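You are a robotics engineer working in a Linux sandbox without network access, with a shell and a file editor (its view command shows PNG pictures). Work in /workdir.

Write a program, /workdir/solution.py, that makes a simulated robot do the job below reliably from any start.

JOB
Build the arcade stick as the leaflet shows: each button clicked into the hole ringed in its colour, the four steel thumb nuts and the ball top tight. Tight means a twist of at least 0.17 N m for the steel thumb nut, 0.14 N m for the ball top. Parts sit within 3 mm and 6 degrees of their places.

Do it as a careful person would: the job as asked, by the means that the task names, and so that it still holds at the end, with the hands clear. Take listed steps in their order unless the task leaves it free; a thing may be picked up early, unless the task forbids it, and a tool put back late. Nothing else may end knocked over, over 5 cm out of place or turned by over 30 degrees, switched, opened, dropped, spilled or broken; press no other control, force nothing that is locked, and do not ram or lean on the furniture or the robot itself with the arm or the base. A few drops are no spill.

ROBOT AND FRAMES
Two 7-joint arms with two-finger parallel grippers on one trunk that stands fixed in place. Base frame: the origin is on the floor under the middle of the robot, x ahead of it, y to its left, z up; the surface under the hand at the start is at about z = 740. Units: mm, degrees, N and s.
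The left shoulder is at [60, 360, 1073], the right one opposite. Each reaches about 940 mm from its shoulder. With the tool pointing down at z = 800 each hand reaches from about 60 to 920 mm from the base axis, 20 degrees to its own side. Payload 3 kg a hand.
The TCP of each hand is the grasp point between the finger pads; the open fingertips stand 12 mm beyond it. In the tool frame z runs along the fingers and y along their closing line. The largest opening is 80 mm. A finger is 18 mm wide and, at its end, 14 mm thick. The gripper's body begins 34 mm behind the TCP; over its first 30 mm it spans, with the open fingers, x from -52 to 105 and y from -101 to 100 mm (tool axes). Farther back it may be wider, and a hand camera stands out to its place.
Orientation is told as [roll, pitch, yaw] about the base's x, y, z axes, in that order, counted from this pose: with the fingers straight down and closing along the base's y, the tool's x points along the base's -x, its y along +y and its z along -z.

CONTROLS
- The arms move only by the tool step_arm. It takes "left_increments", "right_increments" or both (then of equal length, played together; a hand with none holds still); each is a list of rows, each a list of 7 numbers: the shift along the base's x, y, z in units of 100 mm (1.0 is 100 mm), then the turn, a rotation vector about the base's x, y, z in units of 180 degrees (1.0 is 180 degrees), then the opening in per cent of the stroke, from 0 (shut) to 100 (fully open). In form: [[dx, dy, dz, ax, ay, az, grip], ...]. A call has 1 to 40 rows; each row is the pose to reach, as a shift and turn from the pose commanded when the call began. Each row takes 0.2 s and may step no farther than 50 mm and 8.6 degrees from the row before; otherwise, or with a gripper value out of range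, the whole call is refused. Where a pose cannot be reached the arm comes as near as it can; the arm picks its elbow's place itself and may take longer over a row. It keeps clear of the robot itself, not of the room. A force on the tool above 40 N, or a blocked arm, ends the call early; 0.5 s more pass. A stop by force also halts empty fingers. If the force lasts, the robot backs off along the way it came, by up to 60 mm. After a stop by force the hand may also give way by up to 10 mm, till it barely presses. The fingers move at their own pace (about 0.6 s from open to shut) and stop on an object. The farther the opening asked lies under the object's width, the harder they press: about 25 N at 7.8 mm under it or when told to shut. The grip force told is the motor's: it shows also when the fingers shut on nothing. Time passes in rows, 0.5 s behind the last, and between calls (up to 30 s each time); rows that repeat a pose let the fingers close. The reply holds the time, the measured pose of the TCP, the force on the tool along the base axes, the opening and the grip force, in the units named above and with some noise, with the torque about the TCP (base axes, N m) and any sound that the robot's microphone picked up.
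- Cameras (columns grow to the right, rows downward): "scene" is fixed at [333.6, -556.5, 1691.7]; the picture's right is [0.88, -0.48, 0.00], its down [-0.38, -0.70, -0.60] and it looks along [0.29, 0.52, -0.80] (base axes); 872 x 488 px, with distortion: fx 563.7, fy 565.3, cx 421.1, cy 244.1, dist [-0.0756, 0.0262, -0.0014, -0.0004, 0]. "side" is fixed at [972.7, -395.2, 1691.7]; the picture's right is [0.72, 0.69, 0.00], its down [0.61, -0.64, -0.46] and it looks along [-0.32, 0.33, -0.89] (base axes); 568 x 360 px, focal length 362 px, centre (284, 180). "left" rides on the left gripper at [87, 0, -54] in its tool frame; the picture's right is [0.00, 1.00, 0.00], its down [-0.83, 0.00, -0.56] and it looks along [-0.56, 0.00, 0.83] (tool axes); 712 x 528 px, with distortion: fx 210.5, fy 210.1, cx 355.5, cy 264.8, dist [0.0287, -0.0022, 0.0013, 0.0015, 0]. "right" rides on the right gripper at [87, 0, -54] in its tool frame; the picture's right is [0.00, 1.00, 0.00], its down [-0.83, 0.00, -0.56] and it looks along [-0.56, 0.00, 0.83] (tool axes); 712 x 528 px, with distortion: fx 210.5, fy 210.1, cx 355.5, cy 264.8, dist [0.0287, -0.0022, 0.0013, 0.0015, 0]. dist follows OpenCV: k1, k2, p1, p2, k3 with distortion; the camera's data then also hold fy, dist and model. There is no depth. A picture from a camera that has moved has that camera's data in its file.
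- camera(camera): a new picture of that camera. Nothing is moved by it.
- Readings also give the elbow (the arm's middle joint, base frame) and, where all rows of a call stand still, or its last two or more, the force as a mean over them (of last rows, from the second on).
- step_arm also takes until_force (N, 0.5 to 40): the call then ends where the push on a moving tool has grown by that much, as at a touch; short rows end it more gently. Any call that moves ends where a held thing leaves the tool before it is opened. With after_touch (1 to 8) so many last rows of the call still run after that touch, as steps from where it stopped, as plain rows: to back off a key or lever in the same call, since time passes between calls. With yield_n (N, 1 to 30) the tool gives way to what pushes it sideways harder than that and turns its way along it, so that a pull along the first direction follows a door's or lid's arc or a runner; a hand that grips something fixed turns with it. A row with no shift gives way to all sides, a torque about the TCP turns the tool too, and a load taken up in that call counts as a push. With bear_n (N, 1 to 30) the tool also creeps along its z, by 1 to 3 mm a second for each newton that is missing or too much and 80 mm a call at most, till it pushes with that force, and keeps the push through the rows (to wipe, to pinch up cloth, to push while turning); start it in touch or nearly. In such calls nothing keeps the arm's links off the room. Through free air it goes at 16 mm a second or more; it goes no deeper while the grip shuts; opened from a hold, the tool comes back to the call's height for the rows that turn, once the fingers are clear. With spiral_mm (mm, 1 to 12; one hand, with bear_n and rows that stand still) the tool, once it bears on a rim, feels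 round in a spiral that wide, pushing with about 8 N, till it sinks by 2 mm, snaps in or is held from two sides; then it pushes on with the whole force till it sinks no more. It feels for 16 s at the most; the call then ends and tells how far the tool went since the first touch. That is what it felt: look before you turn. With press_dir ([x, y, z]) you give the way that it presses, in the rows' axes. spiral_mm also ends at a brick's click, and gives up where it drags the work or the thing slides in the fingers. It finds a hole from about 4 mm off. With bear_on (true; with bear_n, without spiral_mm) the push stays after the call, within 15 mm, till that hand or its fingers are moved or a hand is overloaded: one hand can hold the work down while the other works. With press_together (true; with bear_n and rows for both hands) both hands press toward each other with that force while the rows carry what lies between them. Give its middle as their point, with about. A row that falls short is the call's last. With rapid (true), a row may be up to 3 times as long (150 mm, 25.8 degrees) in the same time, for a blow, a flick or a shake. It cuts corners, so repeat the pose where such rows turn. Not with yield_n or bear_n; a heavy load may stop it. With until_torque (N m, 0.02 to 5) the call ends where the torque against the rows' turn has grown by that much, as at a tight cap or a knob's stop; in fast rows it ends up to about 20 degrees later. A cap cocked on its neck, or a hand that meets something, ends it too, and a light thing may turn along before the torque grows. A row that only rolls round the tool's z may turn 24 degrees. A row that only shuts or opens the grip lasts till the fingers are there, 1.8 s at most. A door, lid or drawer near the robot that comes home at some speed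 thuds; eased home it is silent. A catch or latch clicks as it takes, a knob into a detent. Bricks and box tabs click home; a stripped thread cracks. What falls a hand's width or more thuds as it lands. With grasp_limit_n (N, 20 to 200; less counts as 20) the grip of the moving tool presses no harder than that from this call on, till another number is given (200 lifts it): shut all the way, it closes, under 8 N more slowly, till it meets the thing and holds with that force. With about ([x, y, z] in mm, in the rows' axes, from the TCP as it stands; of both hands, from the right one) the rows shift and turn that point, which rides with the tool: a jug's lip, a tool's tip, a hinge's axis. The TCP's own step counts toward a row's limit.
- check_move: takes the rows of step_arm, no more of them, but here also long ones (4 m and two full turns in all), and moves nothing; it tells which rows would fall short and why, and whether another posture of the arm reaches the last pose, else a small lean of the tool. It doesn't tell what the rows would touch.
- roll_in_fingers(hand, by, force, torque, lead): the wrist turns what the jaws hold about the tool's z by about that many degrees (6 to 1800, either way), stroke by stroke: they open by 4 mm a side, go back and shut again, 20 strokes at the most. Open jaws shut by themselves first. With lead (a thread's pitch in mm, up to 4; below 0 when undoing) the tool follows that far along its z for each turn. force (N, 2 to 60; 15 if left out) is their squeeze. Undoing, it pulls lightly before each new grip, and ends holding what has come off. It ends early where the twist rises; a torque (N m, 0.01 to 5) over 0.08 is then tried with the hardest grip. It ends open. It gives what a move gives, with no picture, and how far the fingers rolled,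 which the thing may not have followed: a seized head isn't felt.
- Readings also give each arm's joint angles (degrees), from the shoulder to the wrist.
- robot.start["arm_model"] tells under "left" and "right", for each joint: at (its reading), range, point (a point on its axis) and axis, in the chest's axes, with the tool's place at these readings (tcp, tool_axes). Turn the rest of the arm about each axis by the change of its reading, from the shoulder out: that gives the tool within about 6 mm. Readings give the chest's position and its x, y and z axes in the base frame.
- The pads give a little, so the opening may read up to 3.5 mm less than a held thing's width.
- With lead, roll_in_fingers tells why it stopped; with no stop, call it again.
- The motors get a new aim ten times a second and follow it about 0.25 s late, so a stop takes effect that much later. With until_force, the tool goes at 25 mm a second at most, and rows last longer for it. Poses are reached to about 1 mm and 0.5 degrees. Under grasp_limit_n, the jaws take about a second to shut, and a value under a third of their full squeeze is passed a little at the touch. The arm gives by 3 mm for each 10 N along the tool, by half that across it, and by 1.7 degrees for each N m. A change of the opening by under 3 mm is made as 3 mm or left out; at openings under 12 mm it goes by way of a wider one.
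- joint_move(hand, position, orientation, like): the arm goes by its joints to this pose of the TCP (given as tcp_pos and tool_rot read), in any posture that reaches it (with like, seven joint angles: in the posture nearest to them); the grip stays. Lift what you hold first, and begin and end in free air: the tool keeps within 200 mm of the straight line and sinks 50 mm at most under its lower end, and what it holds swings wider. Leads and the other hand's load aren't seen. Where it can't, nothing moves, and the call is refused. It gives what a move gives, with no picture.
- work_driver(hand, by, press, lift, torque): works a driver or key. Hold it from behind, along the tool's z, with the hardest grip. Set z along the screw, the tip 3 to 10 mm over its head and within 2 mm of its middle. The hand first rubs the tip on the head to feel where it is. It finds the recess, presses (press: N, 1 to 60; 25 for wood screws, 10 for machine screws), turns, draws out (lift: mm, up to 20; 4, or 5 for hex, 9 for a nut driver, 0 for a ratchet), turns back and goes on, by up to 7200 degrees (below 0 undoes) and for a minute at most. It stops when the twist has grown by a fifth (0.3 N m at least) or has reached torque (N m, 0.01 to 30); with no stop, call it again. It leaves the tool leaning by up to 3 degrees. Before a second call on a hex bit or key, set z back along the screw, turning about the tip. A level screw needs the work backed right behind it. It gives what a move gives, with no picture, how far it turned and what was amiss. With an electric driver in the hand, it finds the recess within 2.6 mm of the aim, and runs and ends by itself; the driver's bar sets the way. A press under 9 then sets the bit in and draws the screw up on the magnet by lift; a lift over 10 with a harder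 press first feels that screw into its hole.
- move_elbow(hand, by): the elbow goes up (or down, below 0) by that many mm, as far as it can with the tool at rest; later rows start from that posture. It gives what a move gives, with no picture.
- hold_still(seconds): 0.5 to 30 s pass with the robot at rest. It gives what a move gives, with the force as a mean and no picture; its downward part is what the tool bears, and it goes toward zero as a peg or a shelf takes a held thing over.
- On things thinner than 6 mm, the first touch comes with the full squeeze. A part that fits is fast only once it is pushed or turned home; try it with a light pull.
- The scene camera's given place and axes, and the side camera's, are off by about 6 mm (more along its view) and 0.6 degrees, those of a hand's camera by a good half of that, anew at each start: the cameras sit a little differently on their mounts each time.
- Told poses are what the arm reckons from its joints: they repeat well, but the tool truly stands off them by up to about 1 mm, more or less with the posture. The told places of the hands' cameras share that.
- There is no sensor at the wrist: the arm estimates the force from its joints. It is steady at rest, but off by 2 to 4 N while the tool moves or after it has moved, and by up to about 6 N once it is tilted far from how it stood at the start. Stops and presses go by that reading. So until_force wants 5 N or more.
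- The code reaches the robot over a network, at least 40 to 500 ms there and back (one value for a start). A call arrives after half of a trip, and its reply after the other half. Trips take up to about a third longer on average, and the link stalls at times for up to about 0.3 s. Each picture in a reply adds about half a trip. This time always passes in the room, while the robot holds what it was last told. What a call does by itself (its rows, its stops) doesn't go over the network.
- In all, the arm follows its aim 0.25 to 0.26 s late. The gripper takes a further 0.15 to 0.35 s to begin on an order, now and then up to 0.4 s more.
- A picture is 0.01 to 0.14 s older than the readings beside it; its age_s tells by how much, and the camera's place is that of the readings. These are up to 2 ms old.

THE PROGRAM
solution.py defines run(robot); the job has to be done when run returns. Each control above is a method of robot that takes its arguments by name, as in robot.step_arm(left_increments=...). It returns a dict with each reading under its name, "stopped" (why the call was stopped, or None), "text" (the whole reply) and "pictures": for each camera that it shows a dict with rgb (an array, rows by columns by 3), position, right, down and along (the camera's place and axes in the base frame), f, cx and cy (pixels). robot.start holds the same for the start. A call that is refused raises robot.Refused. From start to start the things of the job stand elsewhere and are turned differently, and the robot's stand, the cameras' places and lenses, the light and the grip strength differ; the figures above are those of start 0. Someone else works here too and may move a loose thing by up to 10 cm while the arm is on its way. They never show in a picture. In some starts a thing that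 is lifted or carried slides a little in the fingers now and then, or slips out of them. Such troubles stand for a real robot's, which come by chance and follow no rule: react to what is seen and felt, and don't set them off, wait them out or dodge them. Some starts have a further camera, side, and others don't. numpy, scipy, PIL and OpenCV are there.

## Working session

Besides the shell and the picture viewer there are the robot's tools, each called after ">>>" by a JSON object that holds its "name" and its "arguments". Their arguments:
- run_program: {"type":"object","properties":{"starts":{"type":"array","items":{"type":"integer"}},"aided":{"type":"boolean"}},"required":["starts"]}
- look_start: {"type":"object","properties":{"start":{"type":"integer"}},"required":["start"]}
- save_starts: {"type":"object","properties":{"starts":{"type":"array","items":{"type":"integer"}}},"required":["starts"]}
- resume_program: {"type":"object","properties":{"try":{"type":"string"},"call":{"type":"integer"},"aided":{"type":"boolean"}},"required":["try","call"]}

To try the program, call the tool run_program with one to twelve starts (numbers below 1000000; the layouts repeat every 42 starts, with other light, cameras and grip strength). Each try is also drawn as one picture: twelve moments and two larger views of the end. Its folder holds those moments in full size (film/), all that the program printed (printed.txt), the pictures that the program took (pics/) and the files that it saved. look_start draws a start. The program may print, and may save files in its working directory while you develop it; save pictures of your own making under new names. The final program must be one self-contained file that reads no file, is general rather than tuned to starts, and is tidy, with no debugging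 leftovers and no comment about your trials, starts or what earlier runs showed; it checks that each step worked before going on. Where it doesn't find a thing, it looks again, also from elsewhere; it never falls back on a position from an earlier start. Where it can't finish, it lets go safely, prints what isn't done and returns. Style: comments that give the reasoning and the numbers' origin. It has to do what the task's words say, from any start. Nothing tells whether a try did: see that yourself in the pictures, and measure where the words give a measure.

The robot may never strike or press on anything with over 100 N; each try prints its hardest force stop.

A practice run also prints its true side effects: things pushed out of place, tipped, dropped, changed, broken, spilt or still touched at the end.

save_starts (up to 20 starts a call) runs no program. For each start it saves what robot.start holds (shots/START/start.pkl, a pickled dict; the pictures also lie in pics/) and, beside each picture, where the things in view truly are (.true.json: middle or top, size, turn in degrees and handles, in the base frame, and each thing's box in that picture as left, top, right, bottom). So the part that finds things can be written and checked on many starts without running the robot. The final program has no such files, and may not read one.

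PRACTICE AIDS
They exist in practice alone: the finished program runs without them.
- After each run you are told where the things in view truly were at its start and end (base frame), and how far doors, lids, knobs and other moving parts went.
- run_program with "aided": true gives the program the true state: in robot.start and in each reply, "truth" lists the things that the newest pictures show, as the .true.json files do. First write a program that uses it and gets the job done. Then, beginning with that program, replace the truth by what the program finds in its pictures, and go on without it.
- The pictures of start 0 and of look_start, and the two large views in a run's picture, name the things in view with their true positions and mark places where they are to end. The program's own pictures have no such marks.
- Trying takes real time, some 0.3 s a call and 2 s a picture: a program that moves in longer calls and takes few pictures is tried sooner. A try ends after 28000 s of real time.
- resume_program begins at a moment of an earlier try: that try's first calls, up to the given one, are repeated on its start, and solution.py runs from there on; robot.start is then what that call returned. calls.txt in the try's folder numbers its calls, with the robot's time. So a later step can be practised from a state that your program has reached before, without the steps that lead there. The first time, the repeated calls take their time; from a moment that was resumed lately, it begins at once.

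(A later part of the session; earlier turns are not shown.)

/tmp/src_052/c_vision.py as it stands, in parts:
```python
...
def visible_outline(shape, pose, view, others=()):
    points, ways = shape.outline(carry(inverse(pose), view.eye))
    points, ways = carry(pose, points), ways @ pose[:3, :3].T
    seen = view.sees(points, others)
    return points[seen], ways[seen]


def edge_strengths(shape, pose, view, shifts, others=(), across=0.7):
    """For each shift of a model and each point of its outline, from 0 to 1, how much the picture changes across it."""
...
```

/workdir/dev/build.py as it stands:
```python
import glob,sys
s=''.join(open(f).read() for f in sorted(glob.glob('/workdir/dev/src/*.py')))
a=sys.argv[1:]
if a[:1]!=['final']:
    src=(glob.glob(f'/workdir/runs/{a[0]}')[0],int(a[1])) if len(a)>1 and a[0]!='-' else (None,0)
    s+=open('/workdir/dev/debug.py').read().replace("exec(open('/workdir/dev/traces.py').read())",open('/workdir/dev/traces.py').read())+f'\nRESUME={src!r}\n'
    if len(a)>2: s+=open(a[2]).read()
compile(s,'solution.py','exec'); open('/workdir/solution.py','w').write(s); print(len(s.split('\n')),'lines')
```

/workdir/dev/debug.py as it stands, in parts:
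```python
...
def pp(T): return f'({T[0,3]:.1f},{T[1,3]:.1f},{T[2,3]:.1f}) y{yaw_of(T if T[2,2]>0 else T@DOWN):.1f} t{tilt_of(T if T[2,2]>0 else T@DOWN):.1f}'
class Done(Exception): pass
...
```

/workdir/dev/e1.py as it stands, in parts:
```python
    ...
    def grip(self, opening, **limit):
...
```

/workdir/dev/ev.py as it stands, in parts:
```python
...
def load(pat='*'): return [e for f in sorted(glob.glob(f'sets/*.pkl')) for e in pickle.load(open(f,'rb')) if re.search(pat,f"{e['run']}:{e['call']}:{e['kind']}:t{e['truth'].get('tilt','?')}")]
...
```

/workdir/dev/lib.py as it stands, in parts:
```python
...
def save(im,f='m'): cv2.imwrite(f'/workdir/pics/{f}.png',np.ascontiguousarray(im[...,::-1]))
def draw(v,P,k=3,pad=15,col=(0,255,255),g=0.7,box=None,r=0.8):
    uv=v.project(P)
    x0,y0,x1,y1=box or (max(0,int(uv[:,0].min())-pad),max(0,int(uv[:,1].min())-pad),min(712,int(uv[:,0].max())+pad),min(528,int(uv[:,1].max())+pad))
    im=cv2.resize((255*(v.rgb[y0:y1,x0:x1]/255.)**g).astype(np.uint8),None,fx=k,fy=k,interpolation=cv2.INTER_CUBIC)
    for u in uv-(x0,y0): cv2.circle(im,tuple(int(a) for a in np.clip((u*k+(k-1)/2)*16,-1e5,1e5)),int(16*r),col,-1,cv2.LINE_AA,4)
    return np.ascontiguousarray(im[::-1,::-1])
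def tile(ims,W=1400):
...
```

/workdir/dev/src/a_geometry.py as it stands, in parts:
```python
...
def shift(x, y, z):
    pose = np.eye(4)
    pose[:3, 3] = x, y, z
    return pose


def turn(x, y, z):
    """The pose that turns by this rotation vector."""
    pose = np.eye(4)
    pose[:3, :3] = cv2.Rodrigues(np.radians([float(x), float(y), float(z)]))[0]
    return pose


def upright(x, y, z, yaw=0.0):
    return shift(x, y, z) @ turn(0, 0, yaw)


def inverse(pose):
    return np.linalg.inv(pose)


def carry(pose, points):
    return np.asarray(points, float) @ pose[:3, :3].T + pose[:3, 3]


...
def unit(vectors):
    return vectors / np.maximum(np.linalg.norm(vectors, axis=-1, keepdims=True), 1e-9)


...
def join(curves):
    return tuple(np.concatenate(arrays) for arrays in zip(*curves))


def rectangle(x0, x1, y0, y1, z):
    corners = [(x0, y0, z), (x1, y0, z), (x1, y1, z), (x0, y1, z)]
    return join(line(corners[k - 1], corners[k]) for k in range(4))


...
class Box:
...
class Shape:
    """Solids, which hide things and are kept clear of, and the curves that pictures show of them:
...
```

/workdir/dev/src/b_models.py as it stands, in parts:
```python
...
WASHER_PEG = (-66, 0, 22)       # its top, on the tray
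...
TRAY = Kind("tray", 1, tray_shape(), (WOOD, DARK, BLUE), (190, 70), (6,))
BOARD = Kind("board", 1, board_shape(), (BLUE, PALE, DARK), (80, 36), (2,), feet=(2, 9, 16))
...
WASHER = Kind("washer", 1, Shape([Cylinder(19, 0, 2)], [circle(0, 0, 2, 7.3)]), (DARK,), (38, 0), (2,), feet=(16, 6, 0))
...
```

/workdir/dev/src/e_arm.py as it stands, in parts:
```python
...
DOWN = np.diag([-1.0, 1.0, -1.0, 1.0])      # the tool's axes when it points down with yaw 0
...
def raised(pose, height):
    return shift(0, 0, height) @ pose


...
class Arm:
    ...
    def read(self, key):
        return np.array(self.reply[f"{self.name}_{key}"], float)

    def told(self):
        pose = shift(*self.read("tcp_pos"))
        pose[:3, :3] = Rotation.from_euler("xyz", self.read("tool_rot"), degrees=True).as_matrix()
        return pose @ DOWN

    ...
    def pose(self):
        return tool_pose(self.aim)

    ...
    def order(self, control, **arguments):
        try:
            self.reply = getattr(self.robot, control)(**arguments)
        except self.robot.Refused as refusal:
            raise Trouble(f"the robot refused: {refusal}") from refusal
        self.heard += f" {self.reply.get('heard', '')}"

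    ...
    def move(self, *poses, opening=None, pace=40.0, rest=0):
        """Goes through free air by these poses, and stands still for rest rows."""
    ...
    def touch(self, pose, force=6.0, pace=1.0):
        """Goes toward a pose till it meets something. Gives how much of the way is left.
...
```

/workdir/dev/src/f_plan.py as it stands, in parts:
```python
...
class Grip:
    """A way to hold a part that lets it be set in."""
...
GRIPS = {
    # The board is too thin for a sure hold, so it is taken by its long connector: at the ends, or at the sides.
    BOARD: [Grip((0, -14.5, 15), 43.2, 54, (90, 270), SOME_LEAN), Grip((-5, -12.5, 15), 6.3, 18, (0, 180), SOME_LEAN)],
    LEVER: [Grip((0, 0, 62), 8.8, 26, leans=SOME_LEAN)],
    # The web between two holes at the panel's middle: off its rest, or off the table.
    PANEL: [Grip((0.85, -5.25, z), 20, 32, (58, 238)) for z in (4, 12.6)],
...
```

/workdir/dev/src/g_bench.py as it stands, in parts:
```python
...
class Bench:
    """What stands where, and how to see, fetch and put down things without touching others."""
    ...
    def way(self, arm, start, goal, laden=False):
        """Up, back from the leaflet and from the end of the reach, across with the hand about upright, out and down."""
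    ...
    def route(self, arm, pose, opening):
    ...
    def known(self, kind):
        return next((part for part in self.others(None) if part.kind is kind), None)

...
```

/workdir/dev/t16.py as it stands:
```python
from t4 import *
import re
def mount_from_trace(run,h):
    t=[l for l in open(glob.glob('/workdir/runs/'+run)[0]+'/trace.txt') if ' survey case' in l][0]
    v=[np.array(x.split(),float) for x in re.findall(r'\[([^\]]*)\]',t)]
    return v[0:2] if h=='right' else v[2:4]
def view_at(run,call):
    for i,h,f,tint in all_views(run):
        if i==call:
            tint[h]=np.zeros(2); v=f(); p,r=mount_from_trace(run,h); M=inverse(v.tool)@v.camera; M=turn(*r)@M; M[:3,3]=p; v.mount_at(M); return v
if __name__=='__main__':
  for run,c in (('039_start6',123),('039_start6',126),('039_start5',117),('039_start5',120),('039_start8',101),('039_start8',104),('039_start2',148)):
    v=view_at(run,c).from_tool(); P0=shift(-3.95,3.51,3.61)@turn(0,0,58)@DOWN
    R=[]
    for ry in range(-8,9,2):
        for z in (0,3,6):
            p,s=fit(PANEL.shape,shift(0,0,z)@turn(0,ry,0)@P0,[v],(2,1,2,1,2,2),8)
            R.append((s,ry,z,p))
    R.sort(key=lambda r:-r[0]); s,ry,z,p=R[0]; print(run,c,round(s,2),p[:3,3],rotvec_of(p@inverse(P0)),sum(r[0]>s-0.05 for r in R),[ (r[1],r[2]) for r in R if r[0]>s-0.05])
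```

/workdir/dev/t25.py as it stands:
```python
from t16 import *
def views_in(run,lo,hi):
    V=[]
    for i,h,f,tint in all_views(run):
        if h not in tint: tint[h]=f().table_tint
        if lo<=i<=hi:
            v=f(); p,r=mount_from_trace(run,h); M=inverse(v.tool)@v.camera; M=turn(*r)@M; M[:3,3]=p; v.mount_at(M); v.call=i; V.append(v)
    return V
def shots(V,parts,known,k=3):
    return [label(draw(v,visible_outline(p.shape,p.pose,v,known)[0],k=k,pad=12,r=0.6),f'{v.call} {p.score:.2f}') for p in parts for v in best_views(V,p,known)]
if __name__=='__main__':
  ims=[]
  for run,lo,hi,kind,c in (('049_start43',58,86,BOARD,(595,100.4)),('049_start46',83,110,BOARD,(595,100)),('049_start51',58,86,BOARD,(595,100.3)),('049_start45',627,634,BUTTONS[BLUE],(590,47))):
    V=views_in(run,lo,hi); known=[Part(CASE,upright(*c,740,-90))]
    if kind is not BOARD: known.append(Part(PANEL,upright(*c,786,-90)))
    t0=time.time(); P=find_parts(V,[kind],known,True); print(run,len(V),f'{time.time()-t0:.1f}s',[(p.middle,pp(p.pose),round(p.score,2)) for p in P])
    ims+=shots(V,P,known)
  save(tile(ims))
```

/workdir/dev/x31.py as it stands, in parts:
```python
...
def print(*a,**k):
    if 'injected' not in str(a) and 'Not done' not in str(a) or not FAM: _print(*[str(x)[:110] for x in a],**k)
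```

>>> {"name": "resume_program", "arguments": {"try": "059_start5011", "call": 55, "aided": true}}

```text
start 5011: the program ran to its end; ended at 182 s after 17 calls; force stops 2, the hardest at 40 N; side effects: as encoder is still touched; picture: runs/063_start5011/film.png
truly, at the start (base frame, mm): lever unit middle [762.0, 237.0, 780.0], turned -71.0 degrees; encoder board middle [739.0, -128.0, 764.0], turned -70.0 degrees; shaft sleeve middle [706.0, 104.0, 757.0], turned -16.0 degrees; dust washer middle [741.0, -87.0, 758.0], turned -88.0 degrees; control panel middle [541.0, 315.0, 768.0], turned -9.0 degrees; steel thumb nut middle [754.0, -264.0, 746.0], turned -120.0 degrees; steel thumb nut middle [551.0, -256.0, 746.0], turned -104.0 degrees; steel thumb nut middle [552.0, -204.0, 746.0], turned 139.0 degrees; steel thumb nut middle [610.0, -200.0, 746.0], turned -90.0 degrees; red arcade button middle [467.0, 119.0, 755.0], turned -37.0 degrees; yellow arcade button middle [579.0, -150.0, 755.0], turned -32.0 degrees; blue arcade button middle [439.0, -16.0, 755.0], turned 47.0 degrees; white arcade button middle [699.0, -205.0, 755.0], turned 87.0 degrees; blue arcade button middle [368.0, -237.0, 755.0], turned -124.0 degrees; white arcade button middle [461.0, -242.0, 755.0], turned -66.0 degrees; red arcade button middle [451.0, -94.0, 755.0], turned -43.0 degrees
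truly, at the end (base frame, mm): lever unit middle [762.0, 237.0, 780.0], turned -71.0 degrees; encoder board middle [737.0, -156.0, 787.0], turned -67.0 degrees; shaft sleeve middle [706.0, 104.0, 757.0], turned -16.0 degrees; dust washer middle [736.0, -109.0, 774.0], turned -85.0 degrees; control panel middle [541.0, 315.0, 768.0], turned -9.0 degrees; steel thumb nut middle [754.0, -264.0, 746.0], turned -120.0 degrees; steel thumb nut middle [551.0, -256.0, 746.0], turned -104.0 degrees; steel thumb nut middle [552.0, -204.0, 746.0], turned 139.0 degrees; steel thumb nut middle [610.0, -200.0, 746.0], turned -90.0 degrees; red arcade button middle [467.0, 119.0, 755.0], turned -37.0 degrees; yellow arcade button middle [579.0, -150.0, 755.0], turned -32.0 degrees; blue arcade button middle [439.0, -16.0, 755.0], turned 47.0 degrees; white arcade button middle [699.0, -205.0, 755.0], turned 87.0 degrees; blue arcade button middle [368.0, -237.0, 755.0], turned -124.0 degrees; white arcade button middle [461.0, -242.0, 755.0], turned -66.0 degrees; red arcade button middle [451.0, -94.0, 755.0], turned -43.0 degrees
10.497676215636906
held (733.8,25.7,760.5) y-85.7 t11.9 [ 1.3 -0.8  1.7] 0.0 enc[738, -128, 765]t5 dus[739, -82, 758]t4
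out0 (726.4,-137.5,773.7) y110.3 t3.8 [0.7 1.5 0.3] 6.1 enc[739, -137, 765]t5 dus[739, -92, 758]t4
out1 (726.4,-142.8,773.9) y110.6 t3.7 [0.2 5.8 0.3] 6.1 enc[739, -142, 765]t5 dus[739, -96, 758]t4
out2 (725.9,-147.2,773.8) y110.9 t3.5 [ 0.  12.8  0.3] 6.1 enc[739, -147, 765]t5 dus[738, -101, 758]t4
out3 (726.0,-152.3,773.9) y111.3 t3.4 [-0.1 20.6  0.1] 6.1 enc[739, -152, 765]t4 dus[738, -105, 759]t4
out4 (725.0,-157.0,773.8) y111.6 t3.3 [-1.1 27.5  0.6] 6.1 enc[738, -156, 765]t4 dus[736, -109, 759]t4
up4 (724.7,-158.2,796.0) y111.6 t3.5 [ 0.1 27.8 -6.6] 6.1 enc[737, -156, 787]t11 dus[736, -109, 775]t10
calls 73 real 41 cpu 21
```

```bash
cd /workdir/dev; cat > x40.py <<'E'

def TR(r):
    t=r.get('truth') or []; t=t['things'] if isinstance(t,dict) else t
    return ' '.join(f"{x['name'][:3]}{[round(c) for c in x['centre']]}t{x['tilt']}" for x in t if 'centre' in x and any(w in x['name'] for w in ('board','washer','tray','rest')))
def rep(arm,tag):
    r=arm.robot.camera(camera=arm.name); print(tag,pp(arm.told()),arm.read('contact_force'),arm.read('moment'),arm.read('grip_width'),TR(r))
def exp(s,arm,*a):
  try:
    tray=s.known(TRAY); other=next(x for x in s.arms if x is not arm)
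    tool=tray.pose@upright(66.5,0,19.5,180)@turn(0,-8,0)@DOWN
    s.route(other,raised(tray.pose@shift(60,0,0)@inverse(tray.pose)@tool,100),36)
    other.move(raised(tool,30),pace=20); other.touch(tool,pace=2); print(other.grip(0)); rep(other,'held')
    peg=shift(*s.known(WASHER).pose[:3,3]); first=arm.pose
    for k in range(8):
        a=20*(-1)**k
        arm.move(*[raised(peg@turn(0,0,x)@inverse(peg)@first,1.5*k+1.5) for x in np.linspace(-a if k else 0,a,9)[1:]],rest=2); rep(arm,f'sw{k}')
    arm.move(raised(arm.pose,15),pace=4,rest=3); rep(arm,f'up{k}')
  except Trouble as e: print(e); rep(arm,'end')
  raise Done('exp')
Bench.fit_held=exp
E
python3 build.py 059_start5011 55 x40.py
```

```text
2175 lines
```

>>> {"name": "resume_program", "arguments": {"try": "059_start5011", "call": 55, "aided": true}}

```text
start 5011: the program ran to its end; ended at 191 s after 23 calls; force stops 1, the hardest at 40 N; side effects: as rest is still touched; picture: runs/064_start5011/film.png
truly, at the start (base frame, mm): lever unit middle [762.0, 237.0, 780.0], turned -71.0 degrees; encoder board middle [739.0, -128.0, 764.0], turned -70.0 degrees; shaft sleeve middle [706.0, 104.0, 757.0], turned -16.0 degrees; dust washer middle [741.0, -87.0, 758.0], turned -88.0 degrees; control panel middle [541.0, 315.0, 768.0], turned -9.0 degrees; steel thumb nut middle [754.0, -264.0, 746.0], turned -120.0 degrees; steel thumb nut middle [551.0, -256.0, 746.0], turned -104.0 degrees; steel thumb nut middle [552.0, -204.0, 746.0], turned 139.0 degrees; steel thumb nut middle [610.0, -200.0, 746.0], turned -90.0 degrees; red arcade button middle [467.0, 119.0, 755.0], turned -37.0 degrees; yellow arcade button middle [579.0, -150.0, 755.0], turned -32.0 degrees; blue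 arcade button middle [439.0, -16.0, 755.0], turned 47.0 degrees; white arcade button middle [699.0, -205.0, 755.0], turned 87.0 degrees; blue arcade button middle [368.0, -237.0, 755.0], turned -124.0 degrees; white arcade button middle [461.0, -242.0, 755.0], turned -66.0 degrees; red arcade button middle [451.0, -94.0, 755.0], turned -43.0 degrees
truly, at the end (base frame, mm): lever unit middle [762.0, 237.0, 780.0], turned -71.0 degrees; encoder board middle [724.0, -147.0, 758.0], turned -105.0 degrees; shaft sleeve middle [706.0, 104.0, 757.0], turned -16.0 degrees; dust washer middle [771.0, -38.0, 756.0], turned -81.0 degrees; control panel middle [541.0, 315.0, 768.0], turned -9.0 degrees; steel thumb nut middle [754.0, -264.0, 746.0], turned -120.0 degrees; steel thumb nut middle [551.0, -256.0, 746.0], turned -104.0 degrees; steel thumb nut middle [552.0, -204.0, 746.0], turned 139.0 degrees; steel thumb nut middle [610.0, -200.0, 746.0], turned -90.0 degrees; red arcade button middle [467.0, 119.0, 755.0], turned -37.0 degrees; yellow arcade button middle [579.0, -150.0, 755.0], turned -32.0 degrees; blue arcade button middle [439.0, -16.0, 755.0], turned 47.0 degrees; white arcade button middle [699.0, -205.0, 755.0], turned 87.0 degrees; blue arcade button middle [368.0, -237.0, 755.0], turned -124.0 degrees; red arcade button middle [451.0, -94.0, 755.0], turned -43.0 degrees; black arcade button middle [761.0, -330.0, 755.0], turned 82.0 degrees
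23.3
held (731.6,45.4,760.1) y-86.1 t8.3 [ 1.2 -0.5  1.6] [-0.11  0.2   0.01] 23.3 enc[739, -128, 765]t4 dus[764, -61, 748]t0
sw0 (742.1,-131.3,775.4) y129.4 t4.2 [ 2.9  1.3 -0.9] [ 0.05  0.07 -0.7 ] 8.0 enc[754, -128, 767]t4 dus[769, -61, 749]t1
sw1 (711.5,-122.5,775.3) y91.2 t4.6 [-3.4 -6.5 -0.3] [-0.08  0.11  0.7 ] 11.1 enc[724, -123, 766]t4 dus[755, -60, 749]t1
sw2 (741.5,-131.1,778.3) y129.2 t4.2 [ 4.4  3.6 -1.1] [-0.03  0.14 -0.83] 9.0 enc[754, -129, 770]t5 dus[772, -61, 751]t2
sw3 (711.7,-122.5,778.6) y91.3 t4.3 [-3.6 -3.7 -0.2] [-0.13  0.18  0.58] 10.4 enc[724, -125, 770]t5 dus[757, -61, 751]t2
sw4 (741.2,-130.6,781.5) y129.2 t4.3 [ 2.9  2.8 -0.7] [-0.26  0.05 -0.62] 9.4 enc[755, -129, 773]t6 dus[773, -62, 753]t3
sw5 (711.8,-122.2,782.5) y91.3 t4.3 [-3.4 -4.6 -0.4] [-0.02  0.27  0.73] 10.0 enc[725, -125, 773]t6 dus[759, -59, 753]t2
sw6 (741.5,-131.0,784.5) y129.1 t4.1 [ 3.1  1.9 -0.2] [ 0.12  0.06 -0.68] 9.4 enc[755, -131, 774]t6 dus[774, -59, 754]t3
sw7 (711.8,-122.5,785.0) y91.6 t4.5 [-2.5 -2.8 -1.4] [-0.07  0.32  0.61] 9.2 enc[725, -127, 772]t7 dus[759, -55, 752]t2
the board has slipped out of the fingers
end (712.1,-119.3,801.0) y91.3 t4.0 [ 1.6  0.1 -0.8] [-0.06  0.28  0.02] 0.0 enc[724, -147, 758]t18 dus[770, -37, 756]t5
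calls 79 real 50 cpu 19
```

```bash
cd /workdir/dev; python3 - <<'E'
s=open('x40.py').read()
a=s.index("    peg=shift(");b=s.index("  except Trouble")
s=s[:a]+'''    first=arm.pose; peg=carry(tray.pose,WASHER_PEG); way=unit((arm.told()@arm.held.pose)[:2,3]-peg[:2]); rim=shift(*peg[:2]+9*way,756); axis=np.array([-way[1],way[0],0])
    for k,a in enumerate((8,16,22)):
        arm.move(raised(rim@turn(*a*axis)@inverse(rim)@first,-1.5*k),pace=1,rest=2); rep(arm,f'pry{a}')
    arm.move(shift(*15*way,0)@arm.pose,pace=1.5,rest=2); rep(arm,'out')
    arm.move(raised(arm.pose,25),pace=4,rest=3); rep(arm,f'up')
'''+s[b:]
open('x40.py','w').write(s)
E
python3 build.py 059_start5011 55 x40.py
```

```text
2175 lines
```

>>> {"name": "resume_program", "arguments": {"try": "059_start5011", "call": 55, "aided": true}}

```text
start 5011: the program ran to its end; ended at 171 s after 11 calls; force stops 1, the hardest at 50 N; side effects: as rest is still touched; as encoder is still touched; picture: runs/065_start5011/film.png
truly, at the start (base frame, mm): lever unit middle [762.0, 237.0, 780.0], turned -71.0 degrees; encoder board middle [739.0, -128.0, 764.0], turned -70.0 degrees; shaft sleeve middle [706.0, 104.0, 757.0], turned -16.0 degrees; dust washer middle [741.0, -87.0, 758.0], turned -88.0 degrees; control panel middle [541.0, 315.0, 768.0], turned -9.0 degrees; steel thumb nut middle [754.0, -264.0, 746.0], turned -120.0 degrees; steel thumb nut middle [551.0, -256.0, 746.0], turned -104.0 degrees; steel thumb nut middle [552.0, -204.0, 746.0], turned 139.0 degrees; steel thumb nut middle [610.0, -200.0, 746.0], turned -90.0 degrees; red arcade button middle [467.0, 119.0, 755.0], turned -37.0 degrees; yellow arcade button middle [579.0, -150.0, 755.0],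 turned -32.0 degrees; blue arcade button middle [439.0, -16.0, 755.0], turned 47.0 degrees; white arcade button middle [699.0, -205.0, 755.0], turned 87.0 degrees; blue arcade button middle [368.0, -237.0, 755.0], turned -124.0 degrees; white arcade button middle [461.0, -242.0, 755.0], turned -66.0 degrees; red arcade button middle [451.0, -94.0, 755.0], turned -43.0 degrees
truly, at the end (base frame, mm): lever unit middle [762.0, 237.0, 780.0], turned -71.0 degrees; encoder board middle [741.0, -128.0, 763.0], turned -69.0 degrees; shaft sleeve middle [706.0, 104.0, 757.0], turned -16.0 degrees; dust washer middle [740.0, -83.0, 758.0], turned -85.0 degrees; control panel middle [541.0, 315.0, 768.0], turned -9.0 degrees; steel thumb nut middle [754.0, -264.0, 746.0], turned -120.0 degrees; steel thumb nut middle [551.0, -256.0, 746.0], turned -104.0 degrees; steel thumb nut middle [552.0, -204.0, 746.0], turned 139.0 degrees; steel thumb nut middle [610.0, -200.0, 746.0], turned -90.0 degrees; red arcade button middle [467.0, 119.0, 755.0], turned -37.0 degrees; yellow arcade button middle [579.0, -150.0, 755.0], turned -32.0 degrees; blue arcade button middle [439.0, -16.0, 755.0], turned 47.0 degrees; white arcade button middle [699.0, -205.0, 755.0], turned 87.0 degrees; blue arcade button middle [368.0, -237.0, 755.0], turned -124.0 degrees; white arcade button middle [461.0, -242.0, 755.0], turned -66.0 degrees; red arcade button middle [451.0, -94.0, 755.0], turned -43.0 degrees
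23.3
held (731.8,45.6,759.7) y-85.9 t8.2 [0.6 0.1 1.4] [-0.14  0.   -0.03] 23.3 enc[739, -128, 765]t4 dus[739, -83, 758]t4
pry8 (725.7,-129.7,771.2) y110.5 t3.2 [0.6 1.9 2.6] [-0.6   0.2   0.01] 6.1 enc[739, -129, 763]t2 dus[739, -83, 758]t3
pry16 (726.3,-131.5,770.8) y110.4 t11.0 [-1.5  2.  13.8] [-0.77  0.44  0.27] 6.1 enc[739, -129, 762]t1 dus[740, -83, 758]t3
the right arm was stopped on its way: stopped in row 7 (right hand): the force on the tool passed its limit at 50 N (the readings are from after the stop); the commanded pose is now the measured one
end (728.1,-132.0,773.2) y110.9 t16.0 [0.2 1.3 4.6] [-0.21  0.46  0.14] 6.3 enc[741, -128, 763]t3 dus[740, -83, 758]t3
calls 67 real 35 cpu 19
```

```bash
cd /workdir/dev; python3 - <<'E'
import pickle
log=pickle.load(open('/workdir/runs/059_start5005/log.pkl','rb'))
last=None
for i,(n,k,r) in enumerate(log[:330]):
    t=r.get('truth') or []; t=t['things'] if isinstance(t,dict) else t
    s=' '.join(f"{x['name'][:3]}{[round(c) for c in x['centre']]}t{x['tilt']}y{x['yaw']}" for x in t if 'centre' in x and any(w in x['name'] for w in ('board','washer')))
    if s and s!=last and 'enc' in s and 'dus' in s: print(i,n,s); last=s
E
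grep -n "take_stock" /workdir/runs/059_start5005/trace.txt | head -1 | cut -c1-700
```

```text
0 start enc[744, -266, 762]t2y-88.0 dus[734, -231, 758]t1y-90.0
54 step_arm enc[744, -266, 762]t1y-88.0 dus[734, -231, 758]t1y-90.0
56 step_arm enc[747, -266, 762]t1y-88.0 dus[736, -231, 758]t1y-89.0
57 step_arm enc[747, -266, 762]t2y-88.0 dus[736, -231, 758]t1y-89.0
75 step_arm enc[747, -266, 762]t1y-88.0 dus[736, -232, 758]t1y-89.0
76 step_arm enc[747, -266, 762]t1y-88.0 dus[737, -232, 758]t1y-89.0
77 step_arm enc[751, -266, 762]t1y-87.0 dus[740, -232, 758]t1y-88.0
78 step_arm enc[751, -266, 762]t2y-87.0 dus[740, -232, 758]t1y-88.0
107 step_arm enc[751, -266, 762]t1y-87.0 dus[740, -232, 758]t1y-88.0
108 step_arm enc[751, -266, 762]t1y-86.0 dus[740, -231, 758]t0y-88.0
110 step_arm enc[763, -293, 762]t1y-86.0 dus[752, -258, 758]t0y-88.0
111 step_arm enc[765, -294, 784]t8y-88.0 dus[755, -259, 776]t8y-90.0
112 step_arm enc[714, -295, 772]t5y-100.0 dus[711, -260, 766]t4y-101.0
152 step_arm enc[714, -295, 771]t6y-100.0 dus[711, -260, 764]t4y-101.0
153 step_arm enc[714, -295, 772]t6y-100.0 dus[711, -260, 765]t5y-101.0
154 camera enc[714, -295, 772]t6y-100.0 dus[712, -260, 765]t5y-101.0
155 step_arm enc[714, -296, 794]t6y-101.0 dus[711, -260, 787]t5y-102.0
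156 step_arm enc[717, -137, 781]t27y-86.0 dus[708, -102, 773]t27y-85.0
197 step_arm enc[719, -137, 780]t24y-87.0 dus[710, -102, 772]t24y-86.0
198 step_arm enc[720, -138, 776]t17y-87.0 dus[711, -102, 770]t18y-86.0
200 step_arm enc[728, -166, 776]t16y-85.0 dus[717, -131, 770]t17y-84.0
201 step_arm enc[729, -166, 794]t17y-84.0 dus[718, -131, 788]t18y-83.0
202 step_arm enc[670, -129, 814]t78y-94.0 dus[673, -95, 798]t79y-89.0
316 step_arm enc[632, -123, 760]t163y-111.0 dus[652, -94, 772]t164y-112.0
1:44 70s take_stock panel 625,170 0.75; board 745,-265 0.58; ball t 621,-378 0.94; yellow 430,-289 0.78; blue b 435,-372 0.77; yellow 567,-505 0.76; thumb  551,-263 0.72; red bu 452,-203 0.71; red bu 586,-317 0.70; lever 751,31 0.69; blue b 382,-143 0.66; washer 734,-230 0.64; black  691,-334 0.63; thumb  799,-375 0.60; thumb  539,-390 0.58; white  362,-443 0.57; sleeve 776,-420 0.57; black  654,-282 0.52; thumb  877,-428 0.51; white  802,-492 0.48 MISSING []
```

```bash
cd /workdir/dev; cat > x41.py <<'E'

def TR(r):
    t=r.get('truth') or []; t=t['things'] if isinstance(t,dict) else t
    return ' '.join(f"{x['name'][:3]}{[round(c) for c in x['centre']]}t{x['tilt']}y{x['yaw']:.0f}" for x in t if 'centre' in x and any(w in x['name'] for w in ('board','washer','tray','rest')))
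def rep(arm,tag):
    r=arm.robot.camera(camera=arm.name); print(tag,pp(arm.told()),arm.read('contact_force'),arm.read('moment'),arm.read('grip_width'),TR(r))
def follow(s,p,views,reach): return True
Bench.follow=follow
_sv=Bench.survey
def survey(s):
    _sv(s); s.known(BOARD).pose=upright(744.3,-266,756.1,-88)
    GRIPS[BOARD]=[Grip((0,-12.5,15),6.3,18,(0,180))]
Bench.survey=survey
def exp(s,arm,*a):
  try:
    rep(arm,'start'); tray=s.known(TRAY); other=next(x for x in s.arms if x is not arm)
    tool=tray.pose@upright(66.5,0,19.5,180)@turn(0,-8,0)@DOWN
    s.route(other,raised(tray.pose@shift(60,0,0)@inverse(tray.pose)@tool,100),36)
    other.move(raised(tool,30),pace=20); other.touch(tool,pace=2); print(other.grip(0)); rep(other,'held')
    peg=shift(*s.known(WASHER).pose[:3,3]); first=arm.pose
    for k in range(4):
        a=20*(-1)**k
        arm.move(*[raised(peg@turn(0,0,x)@inverse(peg)@first,1.5*k+1.5) for x in np.linspace(-a if k else 0,a,9)[1:]],rest=2); rep(arm,f'sw{k}')
    for k in range(2): arm.move(raised(arm.pose,15),pace=4,rest=3); rep(arm,f'up{k}')
  except Trouble as e: print(e); rep(arm,'end')
  raise Done('exp')
Bench.fit_held=exp
E
python3 build.py 059_start5005 44 x41.py
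```

```text
2182 lines
```

>>> {"name": "resume_program", "arguments": {"try": "059_start5005", "call": 44, "aided": true}}

```text
start 5005: the program ran to its end; ended at 148 s after 32 calls; force stops 0; side effects: as rest is still touched; as encoder is still touched; picture: runs/066_start5005/film.png
truly, at the start (base frame, mm): lever unit middle [751.0, 30.0, 780.0], turned -176.0 degrees; encoder board middle [744.0, -266.0, 762.0], turned -88.0 degrees; shaft sleeve middle [776.0, -420.0, 757.0], turned 64.0 degrees; dust washer middle [734.0, -231.0, 758.0], turned -90.0 degrees; control panel middle [625.0, 170.0, 768.0], turned 0.0 degrees; steel thumb nut middle [539.0, -391.0, 746.0], turned 18.0 degrees; steel thumb nut middle [551.0, -264.0, 746.0], turned 164.0 degrees; steel thumb nut middle [800.0, -376.0, 746.0], turned 65.0 degrees; steel thumb nut middle [878.0, -429.0, 746.0], turned 42.0 degrees; red arcade button middle [586.0, -317.0, 755.0], turned -41.0 degrees; yellow arcade button middle [567.0, -505.0, 755.0], turned -57.0 degrees; blue arcade button middle [434.0, -373.0, 755.0], turned 139.0 degrees; white arcade button middle [362.0, -443.0, 755.0], turned 13.0 degrees; blue arcade button middle [382.0, -143.0, 755.0], turned 16.0 degrees; white arcade button middle [803.0, -493.0, 755.0], turned 84.0 degrees; red arcade button middle [452.0, -203.0, 755.0], turned -11.0 degrees
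truly, at the end (base frame, mm): lever unit middle [751.0, 30.0, 780.0], turned -176.0 degrees; encoder board middle [730.0, -266.0, 795.0], turned -95.0 degrees; shaft sleeve middle [776.0, -420.0, 757.0], turned 64.0 degrees; dust washer middle [724.0, -231.0, 785.0], turned -97.0 degrees; control panel middle [625.0, 170.0, 768.0], turned 0.0 degrees; steel thumb nut middle [539.0, -391.0, 746.0], turned 18.0 degrees; steel thumb nut middle [551.0, -264.0, 746.0], turned 164.0 degrees; steel thumb nut middle [800.0, -376.0, 746.0], turned 65.0 degrees; steel thumb nut middle [878.0, -429.0, 746.0], turned 42.0 degrees; red arcade button middle [586.0, -317.0, 755.0], turned -41.0 degrees; yellow arcade button middle [567.0, -505.0, 755.0], turned -57.0 degrees; blue arcade button middle [434.0, -373.0, 755.0], turned 139.0 degrees; white arcade button middle [362.0, -443.0, 755.0], turned 13.0 degrees; blue arcade button middle [382.0, -143.0, 755.0], turned 16.0 degrees; white arcade button middle [803.0, -493.0, 755.0], turned 84.0 degrees; red arcade button middle [452.0, -203.0, 755.0], turned -11.0 degrees
start (731.5,-266.0,770.9) y91.6 t0.3 [ 1.   0.8 -0.6] [-0.13  0.    0.06] 6.2 enc[744, -267, 762]t1y-89 dus[734, -232, 758]t1y-90
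23.6
held (733.3,-96.7,759.8) y-90.7 t8.1 [ 2.   0.2 -0.3] [0.15 0.18 0.12] 23.6 enc[744, -266, 763]t2y-88 dus[734, -231, 759]t1y-89
sw0 (744.5,-264.4,772.6) y111.1 t0.4 [ 4.  -1.7 -0.4] [-0.13  0.18 -0.33] 10.4 enc[757, -264, 764]t2y-82 dus[744, -230, 760]t1y-84
sw1 (717.8,-261.9,774.2) y72.5 t0.4 [-0.8  1.4 -0.1] [0.04 0.15 0.43] 11.0 enc[730, -266, 765]t2y-92 dus[723, -231, 760]t1y-93
sw2 (744.8,-264.6,776.0) y111.1 t0.3 [ 1.5 -1.4 -0.5] [-0.08  0.02 -0.3 ] 10.4 enc[757, -266, 766]t2y-82 dus[744, -232, 761]t2y-84
sw3 (718.6,-262.8,777.4) y72.5 t0.6 [-2.6 -0.7 -1.5] [ 0.11 -0.15  0.56] 11.0 enc[731, -268, 766]t3y-92 dus[723, -232, 762]t2y-93
up0 (718.3,-261.7,791.7) y72.7 t0.6 [-1.2  3.2 -1.8] [-0.21  0.04  0.42] 10.4 enc[731, -267, 781]t7y-93 dus[724, -232, 774]t6y-95
up1 (717.8,-260.2,806.2) y72.7 t0.6 [-1.3  4.3 -4.8] [-0.18  0.05  0.31] 9.6 enc[730, -266, 795]t11y-95 dus[724, -231, 785]t10y-97
calls 77 real 55 cpu 26
```

```bash
cd /workdir/dev; python3 - <<'E'
s=open('x41.py').read()
a=s.index("    peg=shift(");b=s.index("  except Trouble")
s=s[:a]+'''    first=arm.pose; peg=carry(tray.pose,WASHER_PEG); way=-tray.pose[:2,0]
    def wait(tag,n):
        for k in range(n): arm.order('hold_still',seconds=30)
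        rep(arm,tag)
    arm.move(raised(first,-12),pace=1,rest=2); rep(arm,'down'); wait('down',3)
    arm.move(first,pace=1); arm.move(shift(*20*way,0)@first,pace=1.5,rest=2); rep(arm,'out'); wait('out',3)
    arm.move(raised(first,30),pace=2,rest=3); rep(arm,f'up'); wait('up',3)
'''+s[b:]
s=s.replace("print(other.grip(0)); rep(other,'held')","other.grip(0)").replace("rep(arm,'start'); ","")
open('x41.py','w').write(s)
E
python3 build.py 059_start5005 44 x41.py
```

```text
2184 lines
```

>>> {"name": "resume_program", "arguments": {"try": "059_start5005", "call": 44, "aided": true}}

```text
start 5005: the program ran to its end; ended at 422 s after 35 calls; force stops 1, the hardest at 40 N; side effects: as rest is still touched; as encoder is still touched; picture: runs/067_start5005/film.png
truly, at the start (base frame, mm): lever unit middle [751.0, 30.0, 780.0], turned -176.0 degrees; encoder board middle [744.0, -266.0, 762.0], turned -88.0 degrees; shaft sleeve middle [776.0, -420.0, 757.0], turned 64.0 degrees; dust washer middle [734.0, -231.0, 758.0], turned -90.0 degrees; control panel middle [625.0, 170.0, 768.0], turned 0.0 degrees; steel thumb nut middle [539.0, -391.0, 746.0], turned 18.0 degrees; steel thumb nut middle [551.0, -264.0, 746.0], turned 164.0 degrees; steel thumb nut middle [800.0, -376.0, 746.0], turned 65.0 degrees; steel thumb nut middle [878.0, -429.0, 746.0], turned 42.0 degrees; red arcade button middle [586.0, -317.0, 755.0], turned -41.0 degrees; yellow arcade button middle [567.0, -505.0, 755.0], turned -57.0 degrees; blue arcade button middle [434.0, -373.0, 755.0], turned 139.0 degrees; white arcade button middle [362.0, -443.0, 755.0], turned 13.0 degrees; blue arcade button middle [382.0, -143.0, 755.0], turned 16.0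 degrees; white arcade button middle [803.0, -493.0, 755.0], turned 84.0 degrees; red arcade button middle [452.0, -203.0, 755.0], turned -11.0 degrees
truly, at the end (base frame, mm): lever unit middle [751.0, 30.0, 780.0], turned -176.0 degrees; encoder board middle [744.0, -269.0, 792.0], turned -88.0 degrees; shaft sleeve middle [776.0, -420.0, 757.0], turned 64.0 degrees; dust washer middle [735.0, -234.0, 783.0], turned -89.0 degrees; control panel middle [625.0, 170.0, 768.0], turned 0.0 degrees; steel thumb nut middle [539.0, -391.0, 746.0], turned 18.0 degrees; steel thumb nut middle [551.0, -264.0, 746.0], turned 164.0 degrees; steel thumb nut middle [800.0, -376.0, 746.0], turned 65.0 degrees; steel thumb nut middle [878.0, -429.0, 746.0], turned 42.0 degrees; red arcade button middle [586.0, -317.0, 755.0], turned -41.0 degrees; yellow arcade button middle [567.0, -505.0, 755.0], turned -57.0 degrees; blue arcade button middle [434.0, -373.0, 755.0], turned 139.0 degrees; white arcade button middle [362.0, -443.0, 755.0], turned 13.0 degrees; blue arcade button middle [382.0, -143.0, 755.0], turned 16.0 degrees; white arcade button middle [803.0, -493.0, 755.0], turned 84.0 degrees; red arcade button middle [452.0, -203.0, 755.0], turned -11.0 degrees
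down (732.7,-265.7,769.8) y92.4 t0.4 [-5.6 -2.8 20.5] [0.03 0.12 0.12] 6.2 enc[746, -265, 762]t1y-87 dus[735, -230, 758]t0y-88
down (734.5,-265.5,769.4) y92.2 t0.6 [ 0.1 -1.8 18.2] [-0.08  0.03  0.04] 6.2 enc[747, -265, 762]t1y-88 dus[737, -229, 758]t1y-89
out (730.7,-278.6,771.1) y92.4 t0.0 [ 1.  12.9  0.9] [-0.14  0.06  0.  ] 6.2 enc[743, -278, 763]t1y-88 dus[734, -242, 759]t1y-89
out (731.1,-281.2,771.3) y92.5 t0.1 [ 1.   7.9 -0.9] [-0.16 -0.01  0.09] 6.2 enc[744, -280, 763]t2y-87 dus[734, -244, 759]t1y-88
up (732.1,-271.2,801.2) y91.9 t0.9 [  0.8 -10.4  -1.2] [-0.14 -0.13 -0.05] 6.2 enc[745, -271, 792]t10y-89 dus[735, -236, 783]t9y-89
up (732.0,-269.2,801.6) y92.0 t0.5 [ 0.4 -8.5 -0.1] [ 0.11 -0.02 -0.01] 6.2 enc[744, -269, 792]t10y-88 dus[735, -234, 783]t9y-89
calls 80 real 230 cpu 28
```

```bash
cd /workdir/dev; python3 - <<'E'
from t25 import *
V=views_in('059_start4002',405,420)
P=upright(567,404,766,-4)
ims=[]
for v in V[:3]:
    ims.append(cv2.resize(draw(v,carry(P,rectangle(-142,142,-80,80,0)[0]),k=2,pad=30,r=1),None,fx=0.8,fy=0.8))
save(tile(ims,1500))
E
```

```text
(no output)
```

View /workdir/pics/m.png

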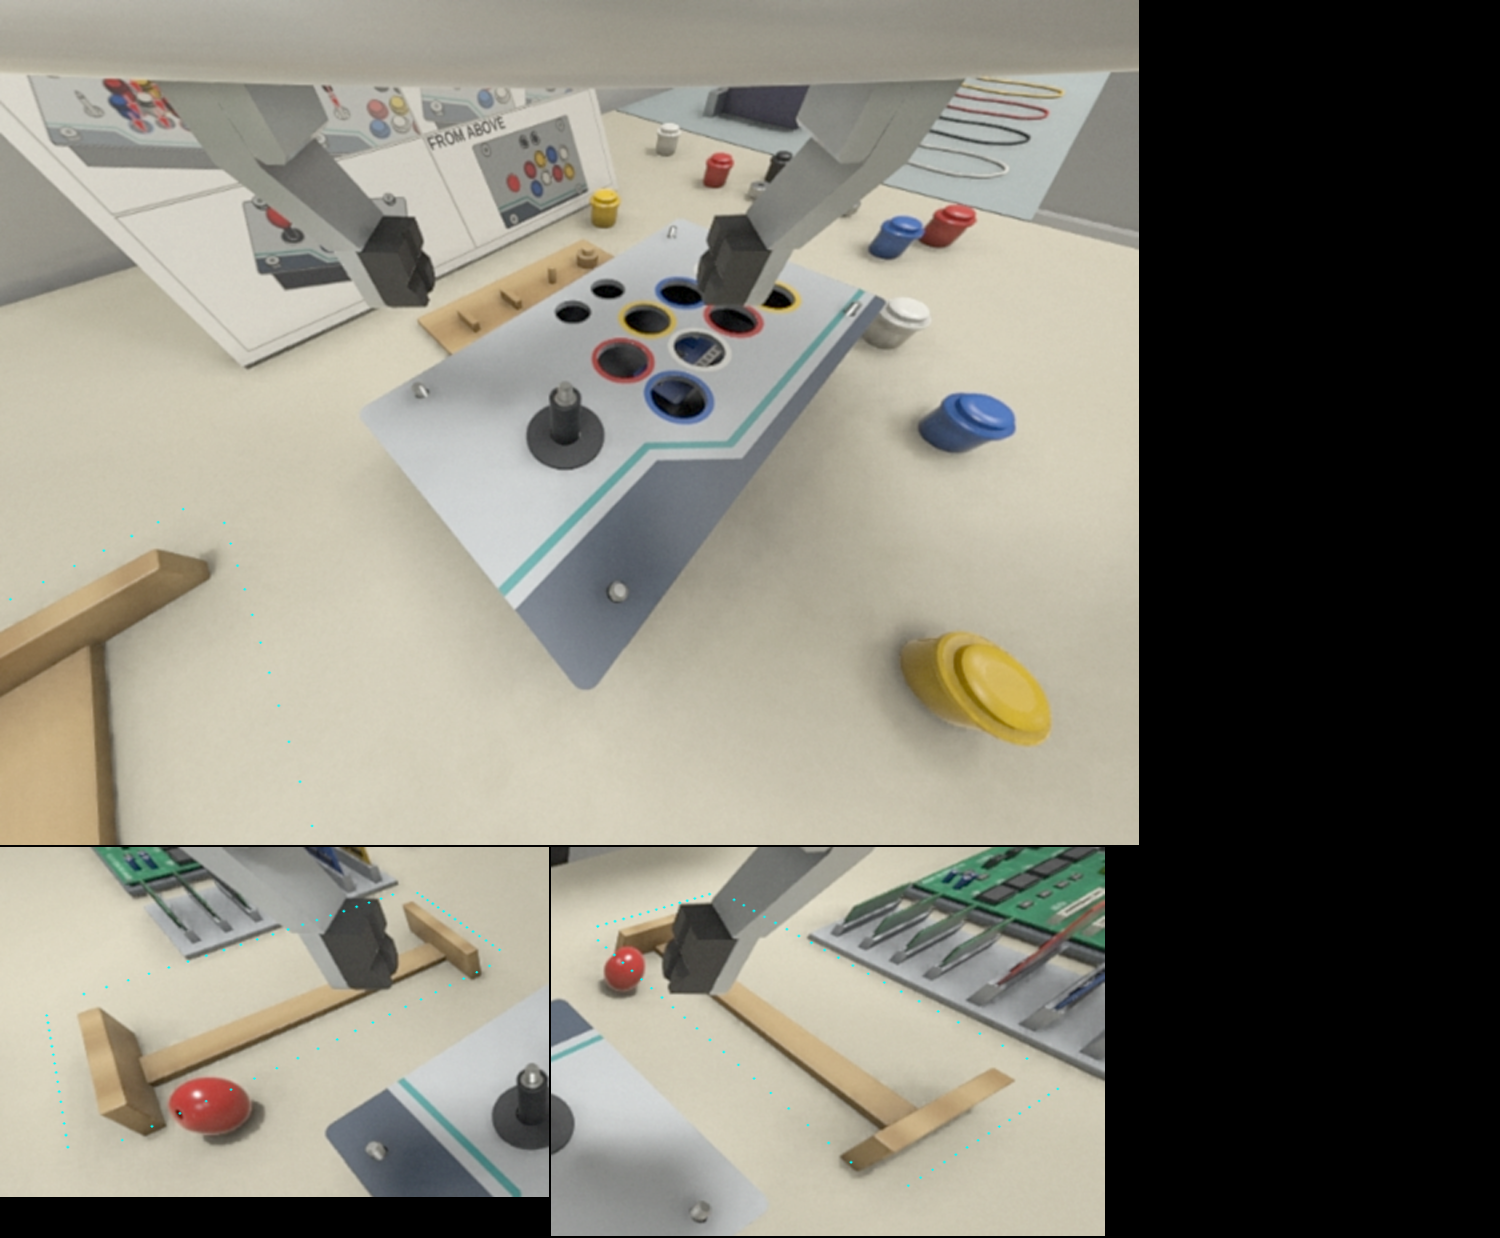

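```bash
cd /workdir/dev; cat > t43.py <<'E'
from t25 import *
from scipy.optimize import minimize
V=views_in('059_start4002',405,440)
P=upright(567,404,766,-4)
def shape(p):
    x0,x1,y,yb,zb=p
    return Shape([Box(s*x0,s*x1,-y,y,-26,0) for s in (-1,1)]+[Box(-x0,x0,-yb,yb,-26,zb-26)])
def merit(p,pose=P):
    return sum(edge_strengths(shape(p[:5]),pose@upright(p[5],p[6],0,p[7]),v,np.zeros((1,3)),across=1.0).mean() if len(visible_outline(shape(p[:5]),pose,v)[0])>5 else 0 for v in V)
rng=np.random.default_rng(0); m=np.array([122,132,70,12,5,0,0,0.]); s=np.array([4,4,4,3,1.5,2,2,.5])
for it in range(14):
    T=m+s*rng.normal(size=(120,8)); f=np.array([merit(t) for t in T]); B=T[np.argsort(-f)[:15]]; m,s=B.mean(0),B.std(0)*1.1
print(m.round(1),f.max())
save(tile([draw(v,visible_outline(shape(m[:5]),P@upright(m[5],m[6],0,m[7]),v)[0],k=2,pad=20,r=1) for v in V[1:3]],1500))
E
python3 t43.py; grep -n "def mount_from_trace" -A8 t16.py; grep -n "def sv" -A8 t*.py | head -14
```

```text
[116.5 127.9  55.3  15.9   5.2   0.5   1.1  -0.4] 7.1672974
3:def mount_from_trace(run,h):
4-    t=[l for l in open(glob.glob('/workdir/runs/'+run)[0]+'/trace.txt') if ' survey case' in l][0]
5-    v=[np.array(x.split(),float) for x in re.findall(r'\[([^\]]*)\]',t)]
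6-    return v[0:2] if h=='right' else v[2:4]
7-def view_at(run,call):
8-    for i,h,f,tint in all_views(run):
9-        if i==call:
10-            tint[h]=np.zeros(2); v=f(); p,r=mount_from_trace(run,h); M=inverse(v.tool)@v.camera; M=turn(*r)@M; M[:3,3]=p; v.mount_at(M); return v
11-if __name__=='__main__':
t31.py:4:def sv(run):
t31.py-5-    e=survey_end(run); V=views_in(run,0,e); return V[-19 if len(V)>20 else -18:]
t31.py-6-def whites(run): return [t['centre'] for t in truth(int(run.split('start')[1])) if t['name'].startswith('white arcade')]
t31.py-7-if __name__=='__main__':
t31.py-8-  ims=[]; K=BUTTONS[PALE]
t31.py-9-  for run in RUNS:
t31.py-10-    V=sv(run); plan=Plan(V); G=list(guesses(K,plan,[]))
t31.py-11-    for c in whites(run):
t31.py-12-        p=examine(K,upright(*c[:2],740),V,3); W=best_views(V,p)
```

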